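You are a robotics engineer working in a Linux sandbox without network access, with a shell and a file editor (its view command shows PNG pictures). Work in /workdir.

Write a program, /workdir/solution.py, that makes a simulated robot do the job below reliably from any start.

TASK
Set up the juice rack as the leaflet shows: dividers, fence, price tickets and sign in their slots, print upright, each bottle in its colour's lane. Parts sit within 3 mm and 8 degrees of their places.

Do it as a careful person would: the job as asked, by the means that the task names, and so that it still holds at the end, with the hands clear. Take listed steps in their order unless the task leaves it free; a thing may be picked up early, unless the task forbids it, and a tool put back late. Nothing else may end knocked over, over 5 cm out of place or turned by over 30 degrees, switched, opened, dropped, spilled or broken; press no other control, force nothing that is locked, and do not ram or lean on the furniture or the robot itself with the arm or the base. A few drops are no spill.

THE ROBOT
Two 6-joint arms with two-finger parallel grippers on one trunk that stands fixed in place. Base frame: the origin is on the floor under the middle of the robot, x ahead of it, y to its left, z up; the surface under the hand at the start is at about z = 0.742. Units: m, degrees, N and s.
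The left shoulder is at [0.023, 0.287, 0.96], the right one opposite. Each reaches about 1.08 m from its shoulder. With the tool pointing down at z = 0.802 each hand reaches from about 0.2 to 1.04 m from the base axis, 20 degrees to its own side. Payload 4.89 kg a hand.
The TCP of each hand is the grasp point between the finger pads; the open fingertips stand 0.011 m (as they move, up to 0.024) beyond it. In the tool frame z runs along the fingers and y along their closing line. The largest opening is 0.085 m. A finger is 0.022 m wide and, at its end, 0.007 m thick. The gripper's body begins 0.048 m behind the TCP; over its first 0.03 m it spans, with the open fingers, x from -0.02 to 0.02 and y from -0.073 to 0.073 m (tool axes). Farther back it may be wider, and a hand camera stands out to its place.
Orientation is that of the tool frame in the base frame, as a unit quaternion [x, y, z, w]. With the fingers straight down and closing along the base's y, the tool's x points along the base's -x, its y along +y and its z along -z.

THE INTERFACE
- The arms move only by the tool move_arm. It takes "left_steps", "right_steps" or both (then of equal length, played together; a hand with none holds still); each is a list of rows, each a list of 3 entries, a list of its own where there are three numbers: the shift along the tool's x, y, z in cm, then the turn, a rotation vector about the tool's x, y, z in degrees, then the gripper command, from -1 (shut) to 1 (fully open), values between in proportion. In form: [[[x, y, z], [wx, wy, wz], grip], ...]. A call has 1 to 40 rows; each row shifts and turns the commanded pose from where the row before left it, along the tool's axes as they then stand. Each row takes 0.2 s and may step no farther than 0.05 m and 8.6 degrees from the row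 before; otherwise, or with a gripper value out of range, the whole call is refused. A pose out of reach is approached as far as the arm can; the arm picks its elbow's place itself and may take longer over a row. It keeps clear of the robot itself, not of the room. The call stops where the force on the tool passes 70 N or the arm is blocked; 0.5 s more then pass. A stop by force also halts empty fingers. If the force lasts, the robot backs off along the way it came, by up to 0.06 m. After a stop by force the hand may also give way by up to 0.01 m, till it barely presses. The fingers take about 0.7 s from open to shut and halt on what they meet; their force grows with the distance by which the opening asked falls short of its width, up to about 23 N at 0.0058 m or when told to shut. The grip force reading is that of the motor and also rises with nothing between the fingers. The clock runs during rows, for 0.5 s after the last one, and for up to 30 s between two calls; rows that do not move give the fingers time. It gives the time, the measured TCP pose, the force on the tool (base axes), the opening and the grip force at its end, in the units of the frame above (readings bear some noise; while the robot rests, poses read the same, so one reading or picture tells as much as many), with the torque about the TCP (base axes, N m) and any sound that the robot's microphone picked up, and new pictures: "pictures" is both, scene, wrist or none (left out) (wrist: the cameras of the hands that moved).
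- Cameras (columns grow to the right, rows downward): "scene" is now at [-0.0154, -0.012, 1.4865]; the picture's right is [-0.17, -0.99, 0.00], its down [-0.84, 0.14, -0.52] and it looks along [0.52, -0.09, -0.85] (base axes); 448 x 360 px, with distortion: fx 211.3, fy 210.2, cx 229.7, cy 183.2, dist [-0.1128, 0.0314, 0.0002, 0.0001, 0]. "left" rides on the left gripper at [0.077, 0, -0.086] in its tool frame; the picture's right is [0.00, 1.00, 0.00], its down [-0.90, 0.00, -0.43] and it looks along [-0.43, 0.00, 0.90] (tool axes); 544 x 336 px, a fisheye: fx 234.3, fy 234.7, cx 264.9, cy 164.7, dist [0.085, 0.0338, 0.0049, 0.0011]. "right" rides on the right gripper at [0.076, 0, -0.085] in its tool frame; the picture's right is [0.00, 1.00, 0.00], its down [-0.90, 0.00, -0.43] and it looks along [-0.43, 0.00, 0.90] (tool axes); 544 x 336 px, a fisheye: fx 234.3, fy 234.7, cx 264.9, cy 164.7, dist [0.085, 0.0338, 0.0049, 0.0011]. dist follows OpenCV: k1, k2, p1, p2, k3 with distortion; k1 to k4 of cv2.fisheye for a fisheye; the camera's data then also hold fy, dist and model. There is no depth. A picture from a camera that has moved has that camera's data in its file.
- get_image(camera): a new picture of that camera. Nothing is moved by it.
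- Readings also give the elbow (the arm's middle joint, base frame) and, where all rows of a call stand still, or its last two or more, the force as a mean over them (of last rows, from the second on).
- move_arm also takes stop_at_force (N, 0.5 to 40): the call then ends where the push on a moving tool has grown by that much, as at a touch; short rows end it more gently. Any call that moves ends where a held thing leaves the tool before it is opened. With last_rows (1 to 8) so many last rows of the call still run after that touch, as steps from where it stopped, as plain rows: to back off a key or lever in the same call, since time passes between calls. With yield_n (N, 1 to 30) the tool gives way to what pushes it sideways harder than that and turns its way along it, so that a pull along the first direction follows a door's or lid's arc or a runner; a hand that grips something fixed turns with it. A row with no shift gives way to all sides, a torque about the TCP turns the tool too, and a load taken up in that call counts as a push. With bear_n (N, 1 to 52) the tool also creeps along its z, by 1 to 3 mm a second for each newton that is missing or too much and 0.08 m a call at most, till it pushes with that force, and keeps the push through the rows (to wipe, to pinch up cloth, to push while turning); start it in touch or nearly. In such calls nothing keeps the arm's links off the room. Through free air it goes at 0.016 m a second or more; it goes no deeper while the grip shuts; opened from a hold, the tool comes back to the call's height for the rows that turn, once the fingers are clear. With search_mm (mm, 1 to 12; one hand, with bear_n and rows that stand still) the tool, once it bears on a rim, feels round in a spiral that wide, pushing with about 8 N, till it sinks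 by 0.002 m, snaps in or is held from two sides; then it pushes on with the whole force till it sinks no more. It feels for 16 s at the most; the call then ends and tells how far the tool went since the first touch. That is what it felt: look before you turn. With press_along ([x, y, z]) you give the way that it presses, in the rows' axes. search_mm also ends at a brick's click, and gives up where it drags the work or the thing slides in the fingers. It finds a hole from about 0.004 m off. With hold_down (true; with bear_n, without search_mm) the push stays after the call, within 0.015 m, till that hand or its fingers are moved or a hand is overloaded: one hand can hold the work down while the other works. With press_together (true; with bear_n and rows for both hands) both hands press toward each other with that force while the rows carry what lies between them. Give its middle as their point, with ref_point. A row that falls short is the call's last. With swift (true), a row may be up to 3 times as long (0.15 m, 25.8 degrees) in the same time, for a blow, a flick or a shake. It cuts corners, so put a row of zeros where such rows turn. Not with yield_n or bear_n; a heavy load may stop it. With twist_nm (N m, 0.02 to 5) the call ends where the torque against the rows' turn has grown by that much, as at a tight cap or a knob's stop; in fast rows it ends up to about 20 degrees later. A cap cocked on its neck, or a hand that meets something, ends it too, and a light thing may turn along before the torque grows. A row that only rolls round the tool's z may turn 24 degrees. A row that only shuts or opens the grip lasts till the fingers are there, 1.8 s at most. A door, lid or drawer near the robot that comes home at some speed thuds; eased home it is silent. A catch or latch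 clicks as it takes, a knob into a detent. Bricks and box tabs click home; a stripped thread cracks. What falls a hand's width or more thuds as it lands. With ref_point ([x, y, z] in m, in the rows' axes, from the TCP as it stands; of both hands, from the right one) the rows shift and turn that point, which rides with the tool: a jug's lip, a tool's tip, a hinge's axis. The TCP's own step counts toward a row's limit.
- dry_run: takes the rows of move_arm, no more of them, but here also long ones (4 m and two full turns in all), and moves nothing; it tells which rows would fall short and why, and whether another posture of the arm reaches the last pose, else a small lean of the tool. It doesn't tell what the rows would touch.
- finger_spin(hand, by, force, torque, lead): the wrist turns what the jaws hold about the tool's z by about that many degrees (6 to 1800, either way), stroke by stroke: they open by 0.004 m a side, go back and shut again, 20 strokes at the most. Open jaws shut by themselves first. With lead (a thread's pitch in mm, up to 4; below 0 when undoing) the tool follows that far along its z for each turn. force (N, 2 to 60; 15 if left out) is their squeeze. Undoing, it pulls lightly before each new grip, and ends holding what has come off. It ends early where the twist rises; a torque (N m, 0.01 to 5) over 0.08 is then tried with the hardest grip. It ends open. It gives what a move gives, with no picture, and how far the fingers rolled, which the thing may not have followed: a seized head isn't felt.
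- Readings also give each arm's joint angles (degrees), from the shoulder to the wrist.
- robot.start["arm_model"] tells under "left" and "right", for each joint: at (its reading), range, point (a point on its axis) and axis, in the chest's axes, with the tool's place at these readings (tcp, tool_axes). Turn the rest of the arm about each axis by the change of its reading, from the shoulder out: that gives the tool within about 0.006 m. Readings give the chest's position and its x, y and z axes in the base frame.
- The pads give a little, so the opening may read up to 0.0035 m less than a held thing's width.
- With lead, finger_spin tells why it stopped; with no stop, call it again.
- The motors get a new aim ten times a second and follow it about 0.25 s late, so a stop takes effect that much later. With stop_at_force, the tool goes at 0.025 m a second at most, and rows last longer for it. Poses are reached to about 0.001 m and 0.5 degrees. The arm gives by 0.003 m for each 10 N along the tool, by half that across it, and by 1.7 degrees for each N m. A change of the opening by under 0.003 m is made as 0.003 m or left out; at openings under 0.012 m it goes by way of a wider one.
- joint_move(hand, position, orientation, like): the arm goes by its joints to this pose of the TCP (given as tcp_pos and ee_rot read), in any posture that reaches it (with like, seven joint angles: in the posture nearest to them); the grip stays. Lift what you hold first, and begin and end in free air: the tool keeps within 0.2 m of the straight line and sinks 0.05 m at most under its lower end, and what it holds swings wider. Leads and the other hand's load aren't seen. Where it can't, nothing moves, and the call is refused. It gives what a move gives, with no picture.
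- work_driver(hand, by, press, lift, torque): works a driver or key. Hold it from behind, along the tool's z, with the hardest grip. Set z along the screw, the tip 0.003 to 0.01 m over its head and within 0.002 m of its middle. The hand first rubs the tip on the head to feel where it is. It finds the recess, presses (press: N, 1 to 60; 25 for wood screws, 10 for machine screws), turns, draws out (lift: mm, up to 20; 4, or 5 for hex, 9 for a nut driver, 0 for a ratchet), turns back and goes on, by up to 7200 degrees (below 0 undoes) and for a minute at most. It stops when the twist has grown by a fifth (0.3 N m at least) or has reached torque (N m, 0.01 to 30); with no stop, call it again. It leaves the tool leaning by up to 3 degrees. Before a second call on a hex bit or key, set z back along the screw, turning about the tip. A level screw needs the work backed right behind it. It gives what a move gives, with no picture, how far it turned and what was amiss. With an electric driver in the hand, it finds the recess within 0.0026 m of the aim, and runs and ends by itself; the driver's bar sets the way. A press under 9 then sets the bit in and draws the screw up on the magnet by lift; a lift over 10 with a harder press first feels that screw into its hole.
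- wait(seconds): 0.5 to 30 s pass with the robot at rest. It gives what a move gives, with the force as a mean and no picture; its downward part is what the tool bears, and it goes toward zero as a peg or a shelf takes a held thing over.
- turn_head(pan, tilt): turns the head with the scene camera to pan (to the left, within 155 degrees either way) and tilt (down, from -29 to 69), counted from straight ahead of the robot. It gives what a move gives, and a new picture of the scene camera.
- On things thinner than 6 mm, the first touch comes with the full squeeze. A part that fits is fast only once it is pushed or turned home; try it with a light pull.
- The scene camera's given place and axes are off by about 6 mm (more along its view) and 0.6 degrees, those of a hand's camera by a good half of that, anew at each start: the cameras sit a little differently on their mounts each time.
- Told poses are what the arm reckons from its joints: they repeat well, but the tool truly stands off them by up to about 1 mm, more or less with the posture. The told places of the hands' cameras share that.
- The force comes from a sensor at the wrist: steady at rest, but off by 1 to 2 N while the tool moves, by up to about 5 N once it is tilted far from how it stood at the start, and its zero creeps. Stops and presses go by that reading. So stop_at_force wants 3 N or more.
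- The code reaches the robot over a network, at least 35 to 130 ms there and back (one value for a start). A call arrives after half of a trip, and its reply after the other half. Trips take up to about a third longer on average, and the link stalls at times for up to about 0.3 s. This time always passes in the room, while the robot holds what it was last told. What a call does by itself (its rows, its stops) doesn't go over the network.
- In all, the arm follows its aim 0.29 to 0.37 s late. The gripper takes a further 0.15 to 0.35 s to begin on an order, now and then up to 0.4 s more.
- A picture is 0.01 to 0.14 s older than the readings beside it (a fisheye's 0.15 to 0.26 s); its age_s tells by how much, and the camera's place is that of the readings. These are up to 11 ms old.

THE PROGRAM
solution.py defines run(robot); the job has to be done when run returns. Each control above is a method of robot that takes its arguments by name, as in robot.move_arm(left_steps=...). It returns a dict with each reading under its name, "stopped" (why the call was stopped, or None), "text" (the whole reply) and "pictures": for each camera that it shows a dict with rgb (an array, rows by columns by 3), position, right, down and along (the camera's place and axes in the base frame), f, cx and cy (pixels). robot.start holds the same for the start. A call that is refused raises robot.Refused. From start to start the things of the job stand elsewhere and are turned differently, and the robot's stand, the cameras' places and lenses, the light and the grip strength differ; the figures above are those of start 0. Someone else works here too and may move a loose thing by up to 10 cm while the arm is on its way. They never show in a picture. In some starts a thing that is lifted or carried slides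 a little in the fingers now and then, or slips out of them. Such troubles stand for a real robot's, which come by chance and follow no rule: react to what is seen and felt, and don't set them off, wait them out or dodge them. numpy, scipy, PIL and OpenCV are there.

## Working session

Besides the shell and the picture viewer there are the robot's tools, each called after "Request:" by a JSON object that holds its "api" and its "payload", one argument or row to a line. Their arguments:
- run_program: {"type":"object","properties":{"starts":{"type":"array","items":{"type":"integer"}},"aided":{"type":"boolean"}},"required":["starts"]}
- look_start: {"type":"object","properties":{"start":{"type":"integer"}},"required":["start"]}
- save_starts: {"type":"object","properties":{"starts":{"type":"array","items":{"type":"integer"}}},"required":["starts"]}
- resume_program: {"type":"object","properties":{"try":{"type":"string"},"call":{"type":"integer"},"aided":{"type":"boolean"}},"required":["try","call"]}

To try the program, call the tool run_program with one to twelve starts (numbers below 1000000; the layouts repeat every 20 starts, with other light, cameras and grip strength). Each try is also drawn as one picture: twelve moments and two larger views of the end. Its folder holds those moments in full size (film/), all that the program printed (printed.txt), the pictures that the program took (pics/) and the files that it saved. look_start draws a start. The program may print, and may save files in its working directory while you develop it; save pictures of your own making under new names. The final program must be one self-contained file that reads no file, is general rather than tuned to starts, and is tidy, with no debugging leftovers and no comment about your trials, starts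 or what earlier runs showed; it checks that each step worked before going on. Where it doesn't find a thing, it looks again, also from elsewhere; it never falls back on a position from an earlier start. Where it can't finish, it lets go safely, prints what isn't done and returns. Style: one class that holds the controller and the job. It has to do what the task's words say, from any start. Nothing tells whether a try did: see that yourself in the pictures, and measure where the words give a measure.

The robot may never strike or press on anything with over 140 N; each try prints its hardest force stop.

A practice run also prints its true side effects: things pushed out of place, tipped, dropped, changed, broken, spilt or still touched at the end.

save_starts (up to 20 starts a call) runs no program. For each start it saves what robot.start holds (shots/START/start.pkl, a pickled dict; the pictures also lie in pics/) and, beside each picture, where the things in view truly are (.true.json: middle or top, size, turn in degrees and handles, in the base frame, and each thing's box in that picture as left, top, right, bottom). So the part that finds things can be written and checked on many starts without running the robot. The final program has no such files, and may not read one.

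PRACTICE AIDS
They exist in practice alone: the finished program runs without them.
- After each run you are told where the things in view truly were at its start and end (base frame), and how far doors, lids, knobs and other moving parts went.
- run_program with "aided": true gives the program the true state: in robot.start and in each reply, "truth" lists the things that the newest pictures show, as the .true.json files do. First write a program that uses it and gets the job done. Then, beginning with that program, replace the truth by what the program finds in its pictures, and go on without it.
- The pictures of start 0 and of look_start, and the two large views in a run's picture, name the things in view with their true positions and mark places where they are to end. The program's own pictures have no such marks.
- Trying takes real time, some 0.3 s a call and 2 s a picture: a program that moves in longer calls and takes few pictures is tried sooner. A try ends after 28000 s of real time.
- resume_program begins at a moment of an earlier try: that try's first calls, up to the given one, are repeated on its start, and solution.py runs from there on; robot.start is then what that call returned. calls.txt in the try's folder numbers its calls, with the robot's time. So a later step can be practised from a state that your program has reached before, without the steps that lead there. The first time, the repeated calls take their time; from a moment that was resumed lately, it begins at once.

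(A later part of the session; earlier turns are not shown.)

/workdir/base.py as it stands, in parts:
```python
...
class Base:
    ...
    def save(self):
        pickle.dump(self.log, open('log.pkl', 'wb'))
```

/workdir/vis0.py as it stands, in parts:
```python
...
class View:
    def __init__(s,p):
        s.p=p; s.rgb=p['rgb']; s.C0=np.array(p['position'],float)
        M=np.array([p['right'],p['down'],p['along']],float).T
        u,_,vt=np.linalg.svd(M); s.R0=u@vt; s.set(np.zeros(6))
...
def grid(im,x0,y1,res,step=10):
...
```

View /workdir/tmp/a.png

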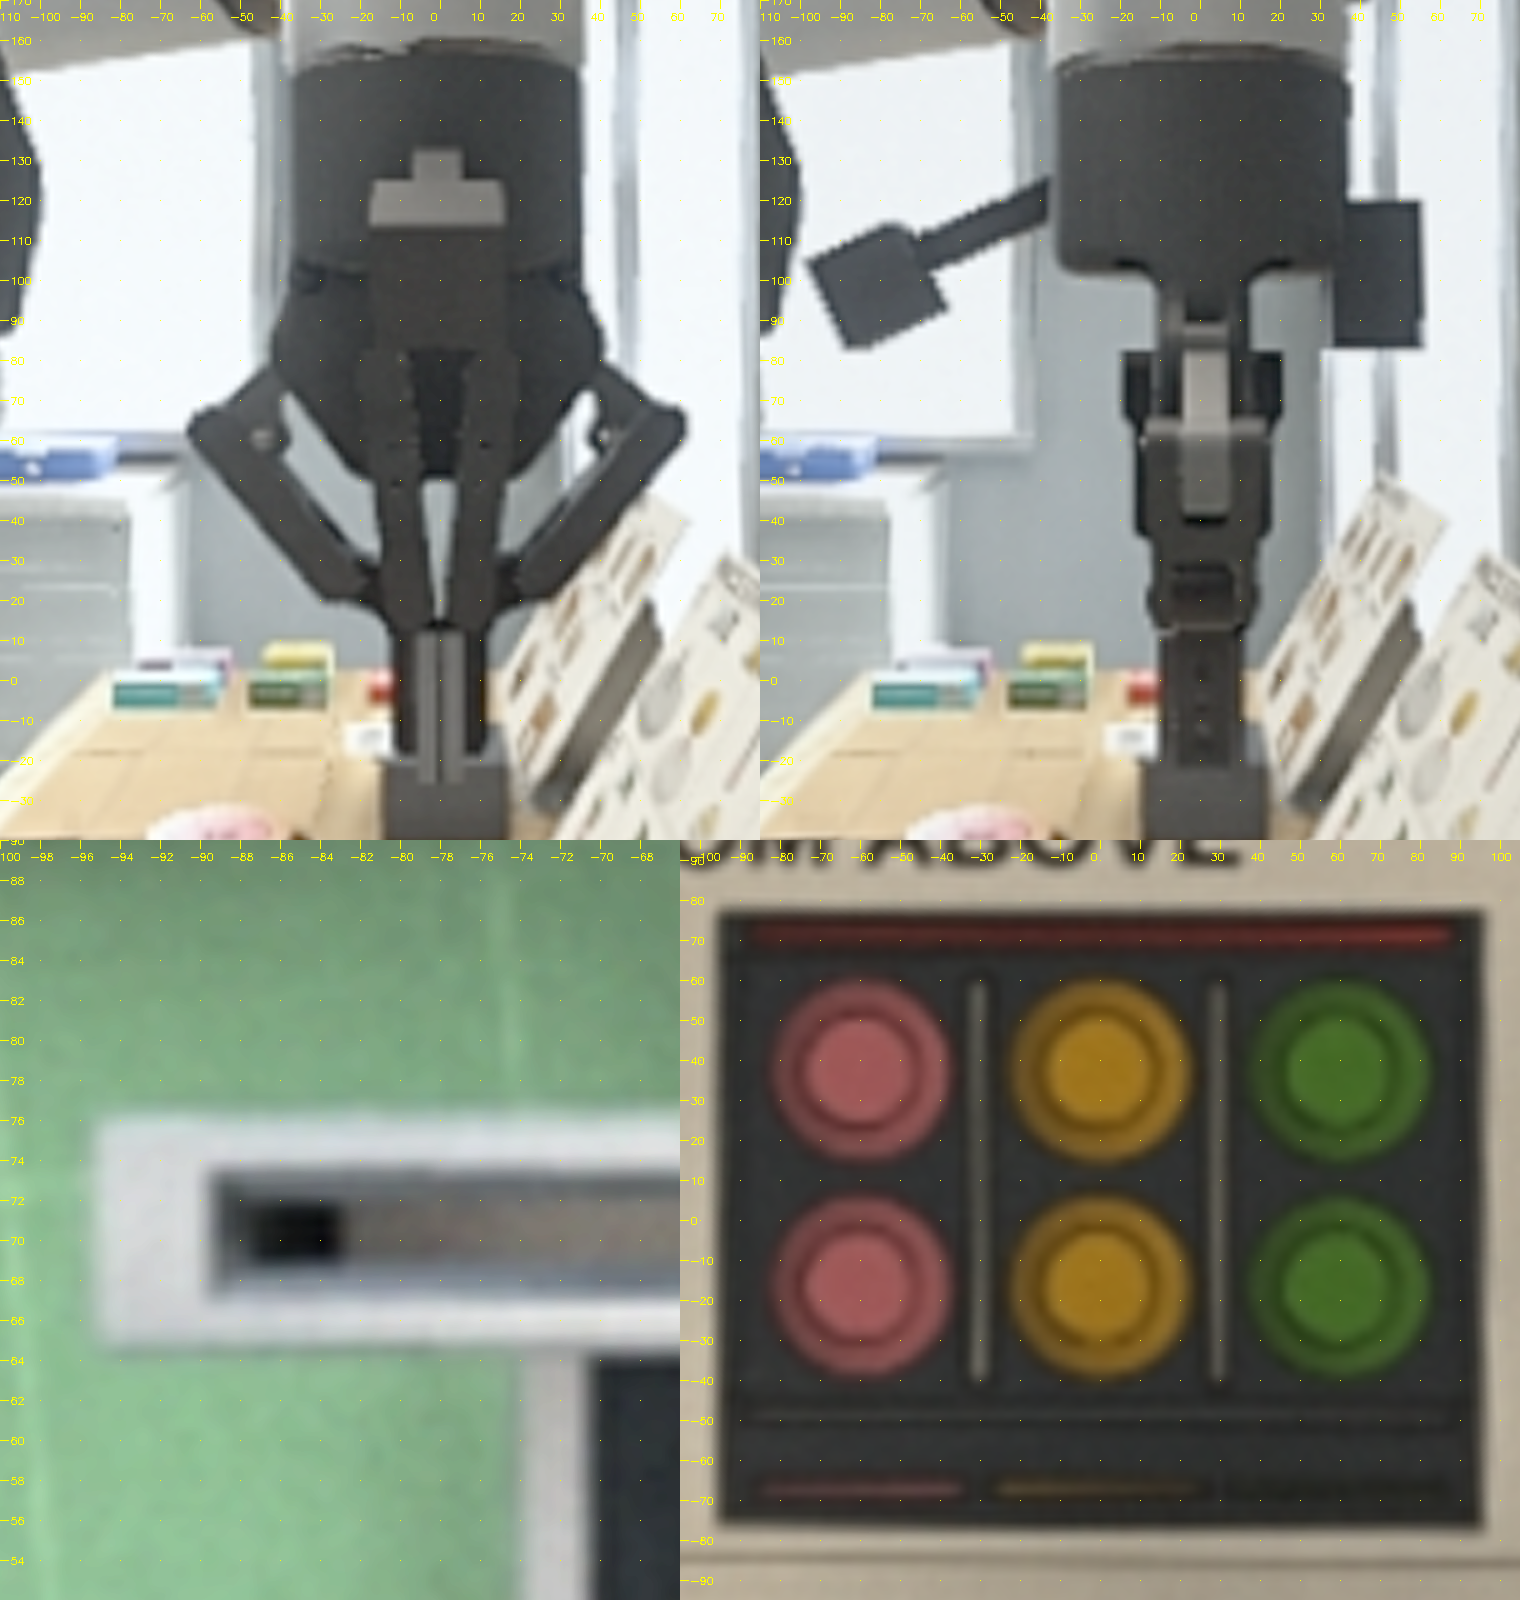

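```bash
cd /workdir; df -h . | tail -1; cat > p1.py <<'E'
"""Sets up the juice rack in the order of its leaflet.

Lengths are in mm and angles in degrees. Poses are 4x4 matrices in the base frame. A thing's frame
has its origin in the middle of its underside, x along its length and z up. A hand's frame has its
origin at the TCP, z pointing back along the fingers, y along their closing line and its camera
on the -x side, so that a hand that points down has the frame of the thing that it holds.
"""
from types import SimpleNamespace

import cv2
import numpy as np
from numpy.linalg import inv, norm
from scipy.spatial.transform import Rotation

TABLE_Z = 742.0
TOOL_TO_HAND = np.diag([-1.0, 1.0, -1.0, 1.0])

# Length, thickness and height of the flat parts.
PLATES = {"divider": (100, 3, 58), "fence": (176, 3, 66), "ticket": (52, 2, 42), "sign": (176, 3, 70)}
SLOT_DEPTH = 12.0
SLOT_LEAD_IN = 1.5
DECK_Z = 16.0
WALL_Z = 125.0
SEAT_Z = DECK_Z - SLOT_DEPTH
# Radius and height along a bottle's side.
BOTTLE_SIDE = ((23, 0), (23, 70), (13, 97), (14, 97), (14, 115))
CAP_RADIUS, BOTTLE_HEIGHT = BOTTLE_SIDE[-1]
TRAY_FLOOR = 4.0
HOLDER_SLOTS = (("divider", 88, -45), ("divider", -25, -45), ("fence", 50, 0), ("sign", 50, 45),
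                ("ticket", -115, -45), ("ticket", -95, 0), ("ticket", -95, 45))
HUES = {"pink": 345, "yellow": 48, "green": 100}


# ---------------------------------------------------------------- geometry

def frame(x=0.0, y=0.0, z=0.0, yaw=0.0, pitch=0.0, roll=0.0):
    pose = np.eye(4)
    pose[:3, :3] = Rotation.from_euler("ZYX", [yaw, pitch, roll], degrees=True).as_matrix()
    pose[:3, 3] = x, y, z
    return pose


def coordinates(pose):
    """The arguments of frame() that give this pose."""
    return np.r_[pose[:3, 3], Rotation.from_matrix(pose[:3, :3]).as_euler("ZYX", degrees=True)]


def carry(pose, points):
    return np.asarray(points, float) @ pose[:3, :3].T + pose[:3, 3]


def wrap(angle, period=360.0):
    return (angle + period / 2) % period - period / 2


# ---------------------------------------------------------------- shapes
# A shape has edges, to be matched with pictures, and boxes, which hide what lies behind them.
# An edge sample is three vectors: its place, its direction, and its brighter side (zero if unknown).

def line(start, end, bright=(0, 0, 0), spacing=4.0):
    start, end = np.array(start, float), np.array(end, float)
    length = norm(end - start)
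    count = max(1, round(length / spacing))
    return [(start + (end - start) * (i + 0.5) / count, (end - start) / length, bright) for i in range(count)]


def rectangle(x0, x1, y0, y1, z, dark=False):
    return (line((x0, y0, z), (x1, y0, z), (0, -dark, 0)) + line((x0, y1, z), (x1, y1, z), (0, dark, 0))
            + line((x0, y0, z), (x0, y1, z), (-dark, 0, 0)) + line((x1, y0, z), (x1, y1, z), (dark, 0, 0)))


def posts(x0, x1, y0, y1, z0, z1):
    return [sample for x in (x0, x1) for y in (y0, y1) for sample in line((x, y, z0), (x, y, z1))]


def ring(radius, z):
    turns = np.linspace(0, 2 * np.pi, 36, endpoint=False)
    return [((radius * c, radius * s, z), (-s, c, 0), (0, 0, 0)) for c, s in zip(np.cos(turns), np.sin(turns))]


def make_shape(edges, boxes, side=None):
    return SimpleNamespace(edges=np.array(edges, float).reshape(-1, 3, 3), boxes=np.array(boxes, float), side=side)


def plate_shape(kind):
    length, thickness, height = PLATES[kind]
    plan = -length / 2, length / 2, -thickness / 2, thickness / 2
    return make_shape(rectangle(*plan, 0) + rectangle(*plan, height) + posts(*plan, 0, height), [(*plan, 0, height)])


def bottle_shape():
    (radius, _), (_, shoulder) = BOTTLE_SIDE[:2]
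    edges = ring(radius, 0) + ring(radius, shoulder) + ring(CAP_RADIUS, BOTTLE_HEIGHT)
    return make_shape(edges, [], np.array(BOTTLE_SIDE, float))


def holder_shape():
    plan = -148, 148, -64, 64
    return make_shape(rectangle(*plan, DECK_Z), [(*plan, 0, DECK_Z)])


def rack_shape():
    half, inner, depth, wall, side, side_z = 95.5, 90.2, 77.1, 65.5, -44.2, 57.0
    edges = (rectangle(-half, half, wall, depth, WALL_Z) + posts(-half, half, wall, depth, side_z, WALL_Z)
             + line((-half, -depth, DECK_Z), (half, -depth, DECK_Z))
             + line((-inner, wall, DECK_Z), (inner, wall, DECK_Z)))
    boxes = [(-half, half, -depth, depth, 0, DECK_Z), (-half, half, wall, depth, 0, WALL_Z)]
    for way in (-1, 1):
        plan = (*sorted((way * inner, way * half)), side, wall)
        edges += (rectangle(*plan, side_z) + line((way * half, -depth, DECK_Z), (way * half, side, DECK_Z))
                  + line((way * inner, side, DECK_Z), (way * inner, wall, DECK_Z)))
        boxes.append((*plan, 0, side_z))
    for kind, _, place in LEAFLET:
        if kind in PLATES:
            x, y, z = place[:3, 3]
            dx, dy, _ = abs(place[:3, :3] @ PLATES[kind]) / 2 + SLOT_LEAD_IN
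            edges += rectangle(x - dx, x + dx, y - dy, y + dy, z + SLOT_DEPTH, dark=True)
    return make_shape(edges, boxes)


def fingertip(opening):
    """How far the fingertips stand beyond the TCP."""
    return np.sqrt(57.5 ** 2 - (opening / 2 - 5.5) ** 2) - 33.0


def gripper_shape(opening):
    tip, gap = -fingertip(opening), opening / 2
    return make_shape([], [(-13, 13, gap - 1.5, gap + 14, tip - 2, 30), (-13, 13, -gap - 14, 1.5 - gap, tip - 2, 30),
                           (-20, 20, -78, 78, tip + 36, 110)])


# The leaflet's steps: kind, colour and place in the rack, whose front is its -y side.
LANES = (("green", 60), ("yellow", 0), ("pink", -60))
LEAFLET = ([("divider", None, frame(x, 8.5, SEAT_Z, yaw=90)) for x in (30, -30)]
           + [("fence", None, frame(0, -48.5, SEAT_Z))]
           + [("bottle", colour, frame(x, y, DECK_Z, yaw=90)) for y in (37.5, -16.5) for colour, x in LANES]
           + [("ticket", colour, frame(x, -67.5, SEAT_Z)) for colour, x in LANES]
           + [("sign", None, frame(0, 71.4, WALL_Z - SLOT_DEPTH))])
SHAPES = {"rack": rack_shape(), "holder": holder_shape(), "bottle": bottle_shape(),
          **{kind: plate_shape(kind) for kind in PLATES}}


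def hidden_by(shape, points, eye):
    """Which points the shape hides from the eye, all in the shape's frame."""
    rays = eye - points + 1e-9
    hidden = np.zeros(len(points), bool)
    for box in shape.boxes:
        low, high = (box[0::2] + 0.05 - points) / rays, (box[1::2] - 0.05 - points) / rays
        enter, leave = np.minimum(low, high).max(1), np.maximum(low, high).min(1)
        hidden |= (enter < leave) & (leave > 0) & (enter < 1)
    if shape.side is not None:
        heights = np.arange(0.5, shape.side[-1, 1], 2.0)
        radii = np.interp(heights, shape.side[:, 1], shape.side[:, 0]) - 0.1
        along = (heights - points[:, 2:]) / rays[:, 2:]
        apart = norm(points[:, None, :2] + along[..., None] * rays[:, None, :2], axis=2)
        hidden |= ((apart < radii) & (along > 0) & (along < 1)).any(1)
    return hidden


def contour(shape, eye):
    """The shape's edges, with the outline that a round shape shows to this eye."""
    if shape.side is None:
        return shape.edges
    edges = list(shape.edges)
    distance, bearing = np.hypot(eye[0], eye[1]) + 1e-9, np.arctan2(eye[1], eye[0])
    for (r0, z0), (r1, z1) in zip(shape.side, shape.side[1:]):
        grazing = (r0 + (r1 - r0) * (eye[2] - z0) / (z1 - z0)) / distance if z1 > z0 else 1
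        if abs(grazing) < 0.9:
            for turn in bearing + np.arccos(grazing) * np.array([-1, 1]):
                c, s = np.cos(turn), np.sin(turn)
                edges += line((r0 * c, r0 * s, z0), (r1 * c, r1 * s, z1))
    return np.array(edges, float)


def joined(members):
    """One shape made of (shape, pose) members that are not turned against each other."""
    return make_shape(np.concatenate([shape.edges + [pose[:3, 3], [0] * 3, [0] * 3] for shape, pose in members]),
                      np.concatenate([shape.boxes + np.repeat(pose[:3, 3], 2) for shape, pose in members]))


# ---------------------------------------------------------------- vision

def make_view(picture, mount=np.eye(4), blockers=()):
    """A picture with its camera's pose. The mount corrects the told pose; blockers are (shape, pose)."""
    told = np.eye(4)
    told[:3, :3] = Rotation.from_matrix(np.array([picture[key] for key in ("right", "down", "along")]).T).as_matrix()
    told[:3, 3] = np.array(picture["position"]) * 1000
    return SimpleNamespace(rgb=np.asarray(picture["rgb"], np.float32), lens=picture, told=told,
                           pose=told @ mount, blockers=list(blockers))


def to_pixels(lens, points):
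    """Projects points that are given in the camera's frame."""
    x, y, z = np.moveaxis(points, -1, 0)
    k = lens["dist"]
    if lens["model"] == "fisheye":
        radius = np.hypot(x, y) + 1e-9
        angle = np.arctan2(radius, z)
        scale = angle * np.polyval([k[3], k[2], k[1], k[0], 1], angle ** 2) / radius
    else:
        z = np.maximum(z, 1.0)
        scale = np.polyval([k[4], k[1], k[0], 1], (x * x + y * y) / z ** 2) / z
    return np.stack([lens["f"] * x * scale + lens["cx"], lens["fy"] * y * scale + lens["cy"]], -1)


def project(view, points):
    return to_pixels(view.lens, carry(inv(view.pose), points))


def in_sight(view, points, others=()):
    """Which points lie inside the picture with nothing known in front of them."""
    size = np.array(view.rgb.shape[1::-1])
    pixels = project(view, points)
    seen = ((pixels > 4) & (pixels < size - 5)).all(1) & (norm(pixels - size / 2, axis=1) < 0.52 * size[0])
    for shape, pose in [*view.blockers, *others]:
        back = inv(pose)
        seen[seen] = ~hidden_by(shape, carry(back, points[seen]), carry(back, view.pose[:3, 3]))
    return seen


def sample(image, pixels):
    pixels = np.clip(pixels, -10, 2000).astype(np.float32)
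    return cv2.remap(image, pixels[..., 0], pixels[..., 1], cv2.INTER_CUBIC, borderMode=cv2.BORDER_REPLICATE)


def plan_grid(middle, span, z, cell):
    steps = np.arange(-round(span / cell), round(span / cell) + 1) * cell
    x, y = np.meshgrid(middle[0] + steps, middle[1] + steps, indexing="ij")
    return np.stack([x, y, np.full_like(x, z)], -1)


def to_hsv(rgb):
    flat = np.clip(rgb, 0, 255).astype(np.float32).reshape(-1, 1, 3) / 255
    return np.moveaxis(cv2.cvtColor(flat, cv2.COLOR_RGB2HSV).reshape(np.shape(rgb)), -1, 0)


def edge_field(view, grid):
    """Edges on a level grid, as complex numbers whose angle is twice that of the edge's normal."""
    plan = cv2.GaussianBlur(np.log(sample(view.rgb, project(view, grid)).clip(0) + 20), (0, 0), 0.6)
    slope = np.gradient(plan, axis=0) + 1j * np.gradient(plan, axis=1)
    field = (slope ** 2).mean(2)
    field *= in_sight(view, grid.reshape(-1, 3)).reshape(field.shape) / (abs(field) + 0.04 ** 2)
    return [cv2.GaussianBlur(part.astype(np.float32), (0, 0), 0.8) for part in (field.real, field.imag)]


def search(view, shape, middle, span, yaws, base=frame(z=TABLE_Z), count=3, cell=2.0):
    """The likeliest poses of a shape whose pose is base, but shifted and turned on the table."""
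    points, ways = carry(base, shape.edges[:, 0]), shape.edges[:, 1] @ base[:3, :3].T
    level = np.flatnonzero(abs(ways[:, 2]) < 0.01)
    level = level[::max(1, len(level) // 130)]
    points, ways = points[level], ways[level]
    margin = int(norm(points[:, :2], axis=1).max() / cell) + 2
    places = plan_grid(middle, span, 0, cell)
    size = len(places)
    fields = {z: edge_field(view, plan_grid(middle, (size // 2 + margin) * cell, z, cell))
              for z in set(points[:, 2].round())}
    best, best_yaw = np.full((size, size), -np.inf, np.float32), np.zeros((size, size))
    for yaw in yaws:
        turn = frame(yaw=yaw)
        cells = (carry(turn, points)[:, :2] / cell).round().astype(int) + margin
        doubled = 2 * (np.arctan2(ways[:, 1], ways[:, 0]) + np.radians(yaw))
        score = np.zeros((size, size), np.float32)
        for (i, j), z, angle in zip(cells, points[:, 2].round(), doubled):
            for part, weight in zip(fields[z], (-np.cos(angle), -np.sin(angle))):
                cv2.scaleAdd(part[i:i + size, j:j + size], weight, score, score)
        best_yaw[score > best] = yaw
        best = np.maximum(best, score)
    peaks = np.argwhere((best >= cv2.dilate(best, np.ones((9, 9)))) & (best > 0))
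    peaks = sorted(map(tuple, peaks), key=lambda peak: -best[peak])[:count]
    return [frame(*places[peak], yaw=best_yaw[peak]) @ base for peak in peaks]


def match_edges(view, shape, pose, reach, others=()):
    """Finds, for each edge sample in sight, the picture's edge within reach pixels of it."""
    edges = contour(shape, carry(inv(pose), view.pose[:3, 3]))
    edges = edges[in_sight(view, carry(pose, edges[:, 0]), [(shape, pose), *others])]
    points = edges[:, 0]
    if not len(points):
        return SimpleNamespace(points=points, pixels=np.zeros((0, 2)), normals=np.zeros((0, 2)), expected=0)
    pixels = project(view, carry(pose, points))
    ways = project(view, carry(pose, points + edges[:, 1])) - pixels
    ways /= norm(ways, axis=1, keepdims=True) + 1e-9
    normals = ways[:, ::-1] * [-1, 1]
    bright = np.sign(((project(view, carry(pose, points + edges[:, 2])) - pixels) * normals).sum(1))[:, None]
    offsets = np.arange(-reach - 0.75, reach + 0.76, 0.25)
    across = pixels[:, None] + offsets[:, None] * normals[:, None]
    profile = sum(sample(view.rgb, across + shift * ways[:, None]) for shift in (-1, 0, 1)) / 3
    slope, offsets = profile[:, 4:] - profile[:, :-4], offsets[3:-3]
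    strength = np.where(bright != 0, slope.mean(2) * bright, np.sqrt((slope ** 2).mean(2)))
    before, here, after = strength[:, :-2], strength[:, 1:-1], strength[:, 2:]
    merit = np.where((here >= before) & (here > after) & (here > 4), here * np.exp(-(offsets / reach) ** 2), 0)
    rows = np.flatnonzero(merit.max(1) > 0)
    peak = rows, merit[rows].argmax(1)
    shift = offsets[peak[1]] + 0.125 * (before - after)[peak] / (before - 2 * here + after)[peak]
    return SimpleNamespace(points=points[rows], pixels=pixels[rows] + shift[:, None] * normals[rows],
                           normals=normals[rows], expected=len(points))


def misfit(view, match, in_camera):
    return ((to_pixels(view.lens, carry(in_camera, match.points)) - match.pixels) * match.normals).sum(1)


def solve(errors, values, spread, scale):
    """Robust least squares. Each value is drawn toward zero by its spread, and fixed if that is zero."""
    spread = np.asarray(spread, float)
    values, free = values.copy(), np.flatnonzero(spread)
    for _ in range(4):
        now = errors(values)
        slopes = np.stack([(errors(values + 0.01 * step) - now) / 0.01 for step in np.eye(len(values))[free]], 1)
        weighted = slopes.T / (1 + (now / scale) ** 2)
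        prior = 1 / spread[free] ** 2
        values[free] -= np.linalg.solve(weighted @ slopes + np.diag(prior), weighted @ now + prior * values[free])
    return values


def fit(view, shape, pose, spread, others=(), reaches=(5, 3, 2, 1.5)):
    """Refines a pose. The quality is the share of the edges in sight that the picture bears out."""
    start, values = inv(view.pose) @ pose, np.zeros(6)
    for reach in reaches:
        match = match_edges(view, shape, pose @ frame(*values), reach, others)
        values = solve(lambda v: misfit(view, match, start @ frame(*v)), values, spread, reach / 4)
    agreed = (abs(misfit(view, match, start @ frame(*values))) < 0.7).sum()
    return SimpleNamespace(pose=pose @ frame(*values), change=values, match=match,
                           quality=agreed / max(match.expected, 15))


def calibrate(views, matches, shape, pose):
    """Finds how a hand's camera truly sits on its mount, from several views of one shape."""
    def errors(v):
        return np.concatenate([misfit(view, match, inv(view.told @ frame(*v[:6])) @ pose @ frame(*v[6:]))
                               for view, match in zip(views, matches)])

    values = np.zeros(10)
    for reach in (12, 3, 2, 1.5):
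        values = solve(errors, values, (3, 3, 5, 0.3, 0.3, 0.3, 20, 20, 0.1, 5), reach / 4)
        for view in views:
            view.pose = view.told @ frame(*values[:6])
        matches = [match_edges(view, shape, pose @ frame(*values[6:]), min(reach, 3)) for view in views]
    quality = (abs(errors(values)) < 0.7).sum() / max(1, sum(match.expected for match in matches))
    return SimpleNamespace(mount=frame(*values[:6]), pose=pose @ frame(*values[6:]), quality=quality)
E
cat > dv.py <<'E'
import pickle,time,json,glob,os,sys
from p1 import *
np.set_printoptions(suppress=True,precision=2,linewidth=170)
def hand_of(view):
    c=np.eye(4);c[:3,:3]=np.array([[0,1,0],[-.903,0,-.4295],[-.4295,0,.903]]).T;c[:3,3]=76.5,0,-85.5
    return view.told@inv(c)@TOOL_TO_HAND
def vw(p,mount=np.eye(4),w=85):
    v=make_view(p,mount)
    if p['model']=='fisheye': v.blockers=[(gripper_shape(w),hand_of(v))]
    return v
def draw(view,items,s=2,flip=True,others=()):
    im=cv2.resize((255*(view.rgb[:,:,::-1]/255)**.8).astype(np.uint8),None,fx=s,fy=s,interpolation=cv2.INTER_CUBIC)
    for shape,pose in items:
        e=contour(shape,carry(inv(pose),view.pose[:3,3]));P=carry(pose,e[:,0]);P=P[in_sight(view,P,list(items)+list(others))]
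        for q in project(view,P): cv2.circle(im,tuple(((q+.5)*s).astype(int)),1,(255,0,255),-1)
    return im[::-1,::-1].copy() if flip else im
def tile(ims,cols,name='tmp/a.png'):
    h=max(i.shape[0] for i in ims);w=max(i.shape[1] for i in ims);rows=(len(ims)+cols-1)//cols
    o=np.zeros((rows*h,cols*w,3),np.uint8)
    for k,i in enumerate(ims): o[k//cols*h:k//cols*h+i.shape[0],k%cols*w:k%cols*w+i.shape[1]]=i
    cv2.imwrite(name,o)
E
cat > t1.py <<'E'
from dv import *
L=pickle.load(open('runs/004_start0/log.pkl','rb'))
V=[vw(s['pictures'][h]) for t,h,s in L[:17]]
R=SHAPES['rack'];M=[]
for v in V[:9]:
    t=time.time();c=search(v,R,(480,0),100,range(0,360,3));t1=time.time()
    f=[fit(v,R,p,(9,9,6,3,.3,.3)) for p in c]
    print([round(x.quality,2) for x in f],coordinates(f[0].pose),round(t1-t,2),round(time.time()-t1,2));M.append(max(f,key=lambda x:x.quality))
p0=frame(497,-22,742,-6)
for idx in ([0,1,6],[0,1,6,8],[2,5,7],[1,6],list(range(9))):
    c=calibrate([V[i] for i in idx],[M[i].match for i in idx],R,p0);print(idx,coordinates(c.mount),coordinates(c.pose),c.quality)
for v in V: v.pose=v.told@c.mount
np.save('tmp/mountL.npy',c.mount)
for v in V[:9]:
    f=fit(v,R,c.pose,(5,5,1,2,0,0));print(f.change,f.quality)
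mem=[(SHAPES['holder'],frame())]+[(SHAPES[k],frame(x,y,SEAT_Z)) for k,x,y in HOLDER_SLOTS];H=joined(mem)
ims=[]
for v in V[9:14]+[V[3]]:
    cs=search(v,H,(420,150),100,range(0,360,3));fs=[fit(v,H,p,(5,5,1,2,0,0)) for p in cs];f=fs[0];print([round(x.quality,2) for x in fs],coordinates(f.pose))
    it=[(s,f.pose@p) for s,p in mem]
    print('   ',[(lambda g:(g.change[:2].round(1).tolist(),round(float(g.quality),2)))(fit(v,s,p,(2,2,0,1,0,0),it,(2,1.5,1.5))) for s,p in it])
    ims.append(draw(v,it,1.7))
B=SHAPES['bottle']
for v in V[15:17]:
    cs=search(v,B,(400,-200),150,[0],frame(z=746),10);fs=[fit(v,B,p,(5,5,1,0,0,0)) for p in cs]
    for f in fs: print(coordinates(f.pose)[:3],round(f.quality,2),end=';')
    print();ims.append(draw(v,[(B,f.pose) for f in fs[:6]],1.7))
tile(ims[2:],2)
E
python3 t1.py | sed 's/np.float64//g'
```

```text
/dev/vda        252G  1.5G   80G   2% /
[(0.86), (0.42), (0.39)] [500.67 -25.92 741.13  -6.58  -0.01  -0.14] 0.38 0.14
[(0.9), (0.42), (0.51)] [501.14 -18.23 741.15  -6.46  -0.1   -0.1 ] 0.42 0.12
[(0.9), (0.57), (0.55)] [500.88 -18.07 741.54  -6.53  -0.08   0.09] 0.4 0.07
[(0.91), (0.48), (0.45)] [501.44 -19.01 739.28  -6.39  -0.17   0.06] 0.39 0.13
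[(0.94), (0.51), (0.45)] [499.75 -26.07 740.06  -6.45   0.07  -0.25] 0.4 0.12
[(0.84), (0.42), (0.67)] [500.93 -26.04 742.9   -6.63   0.01  -0.24] 0.39 0.12
[(0.81), (0.45), (0.47)] [492.63 -25.15 741.    -6.5    0.19   0.03] 0.44 0.16
[(0.92), (0.51), (0.42)] [492.35 -24.47 739.22  -6.47   0.21  -0.06] 0.38 0.14
[(0.91), (0.6), (0.55)] [492.53 -17.57 740.72  -6.51   0.26   0.2 ] 0.43 0.13
[0, 1, 6] [ 3.44 -3.19 -2.57  0.39  0.04 -0.01] [497.08 -21.65 742.    -6.85   0.     0.  ] 0.8547986076578816
[0, 1, 6, 8] [ 2.9  -2.92 -2.74  0.35  0.18  0.07] [496.95 -21.62 742.    -6.75   0.     0.  ] 0.8621960206337509
[2, 5, 7] [ 2.69 -2.97 -2.8   0.19  0.29  0.09] [496.96 -21.54 742.06  -6.63   0.     0.  ] 0.8758542141230068
[1, 6] [ 2.97 -3.23 -2.6   0.05  0.2  -0.03] [496.88 -21.67 742.    -6.45   0.     0.  ] 0.8479576399394856
[0, 1, 2, 3, 4, 5, 6, 7, 8] [ 2.66 -3.   -2.83  0.09  0.29  0.04] [496.9  -21.67 742.18  -6.5    0.     0.  ] 0.8697657913413769
[ 0.14  0.12 -0.04 -0.03  0.    0.  ] 0.8708272859216255
[-0.15 -0.2   0.17  0.04  0.    0.  ] 0.9053030303030303
[-0.1  -0.05  0.49 -0.08  0.    0.  ] 0.8922651933701657
[ 0.12 -0.13 -0.06  0.06  0.    0.  ] 0.9014705882352941
[-0.22 -0.18 -0.13 -0.01  0.    0.  ] 0.9429735234215886
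[0.25 0.   0.1  0.01 0.   0.  ] 0.8514190317195326
[ 0.1   0.08 -0.18  0.05  0.    0.  ] 0.7984886649874056
[-0.06  0.   -0.19 -0.03  0.    0.  ] 0.9232704402515723
[-0.21  0.09 -0.2  -0.01  0.    0.  ] 0.9048295454545454
[(0.91), (0.76), (0.72)] [418.69 170.72 741.82  -0.04   0.     0.  ]
    [([-0.0, -0.0], 0.98), ([0.3, -0.0], 1.0), ([-0.2, -0.1], 0.97), ([-0.3, -0.2], 0.92), ([-0.0, 0.2], 0.98), ([0.2, -0.2], 0.93), ([-0.0, -0.1], 0.74), ([0.1, 0.2], 0.83)]
[(0.85), (0.57), (0.2)] [418.58 170.21 741.72  -0.04   0.     0.  ]
    [([-0.0, 0.1], 0.99), ([-0.1, -0.1], 0.98), ([-0.1, -0.0], 1.0), ([-0.1, 0.1], 0.78), ([0.0, -0.0], 0.85), ([-0.1, 0.1], 0.57), ([-0.1, -0.1], 0.69), ([0.1, -0.0], 0.73)]
[(0.57), (0.56), (0.94)] [488.74 170.36 741.61 179.98   0.     0.  ]
    [([-0.0, -0.2], 0.63), ([-0.2, -0.1], 0.7), ([0.2, 0.3], 0.62), ([0.6, -0.2], 0.89), ([0.0, 0.3], 0.92), ([0.0, 0.2], 0.14), ([0.0, -0.1], 0.63), ([-0.2, 0.5], 0.1)]
[(0.47), (0.34), (0.45)] [406.85 170.3  741.33  -0.08   0.     0.  ]
    [([-0.0, 0.1], 0.5), ([-0.2, -0.8], 0.27), ([0.5, -0.4], 0.61), ([-0.0, 0.4], 0.49), ([0.2, 0.2], 0.47), ([0.3, -0.1], 0.69), ([-0.0, 0.0], 0.6), ([-0.1, 0.1], 0.55)]
[(0.89), (0.41), (0.61)] [418.22 170.78 741.39  -0.01   0.     0.  ]
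    [([-0.1, 0.1], 1.0), ([0.3, -0.1], 0.91), ([-0.1, -0.1], 0.82), ([-0.0, 0.1], 0.83), ([0.0, -0.0], 0.98), ([0.0, -0.2], 0.91), ([-0.3, 0.1], 0.94), ([-0.7, 0.2], 0.97)]
[(0.25), (0.2), (0.25)] [470.49  78.37 739.86  -6.46   0.     0.  ]
    [([-0.3, 0.8], 0.3), ([0.0, 0.0], 0.62), ([-0.8, 0.1], 0.68), ([-0.0, 0.5], 0.03), ([1.5, -0.4], 0.22), ([-0.4, -0.8], 0.14), ([0.0, 0.0], 0.0), ([0.2, -0.4], 0.28)]
[ 331.9  -163.94  747.08] 0.91;[ 334.46 -229.28  746.86] 0.91;[ 396.64 -226.87  746.78] 0.77;[ 394.2  -161.42  746.64] 0.72;[ 456.61 -159.08  746.58] 0.6;[ 454.07 -252.23  746.08] 0.28;[ 314.59 -336.72  746.49] 0.25;[ 459.27 -224.29  746.07] 0.56;[ 418.26 -244.06  746.21] 0.27;[ 344.17 -255.58  745.96] 0.29;
[ 457.1  -158.5   747.05] 0.75;[ 332.53 -163.3   746.96] 0.71;[ 394.73 -160.65  747.01] 0.77;[ 397.32 -225.93  746.87] 0.65;[ 459.69 -223.85  746.37] 0.61;[ 333.73 -230.68  746.66] 0.62;[ 393.43 -314.59  746.12] 0.4;[ 350.58 -150.93  746.03] 0.23;[ 310.33 -171.74  746.44] 0.19;[ 278.74 -201.8   746.3 ] 0.28;
```

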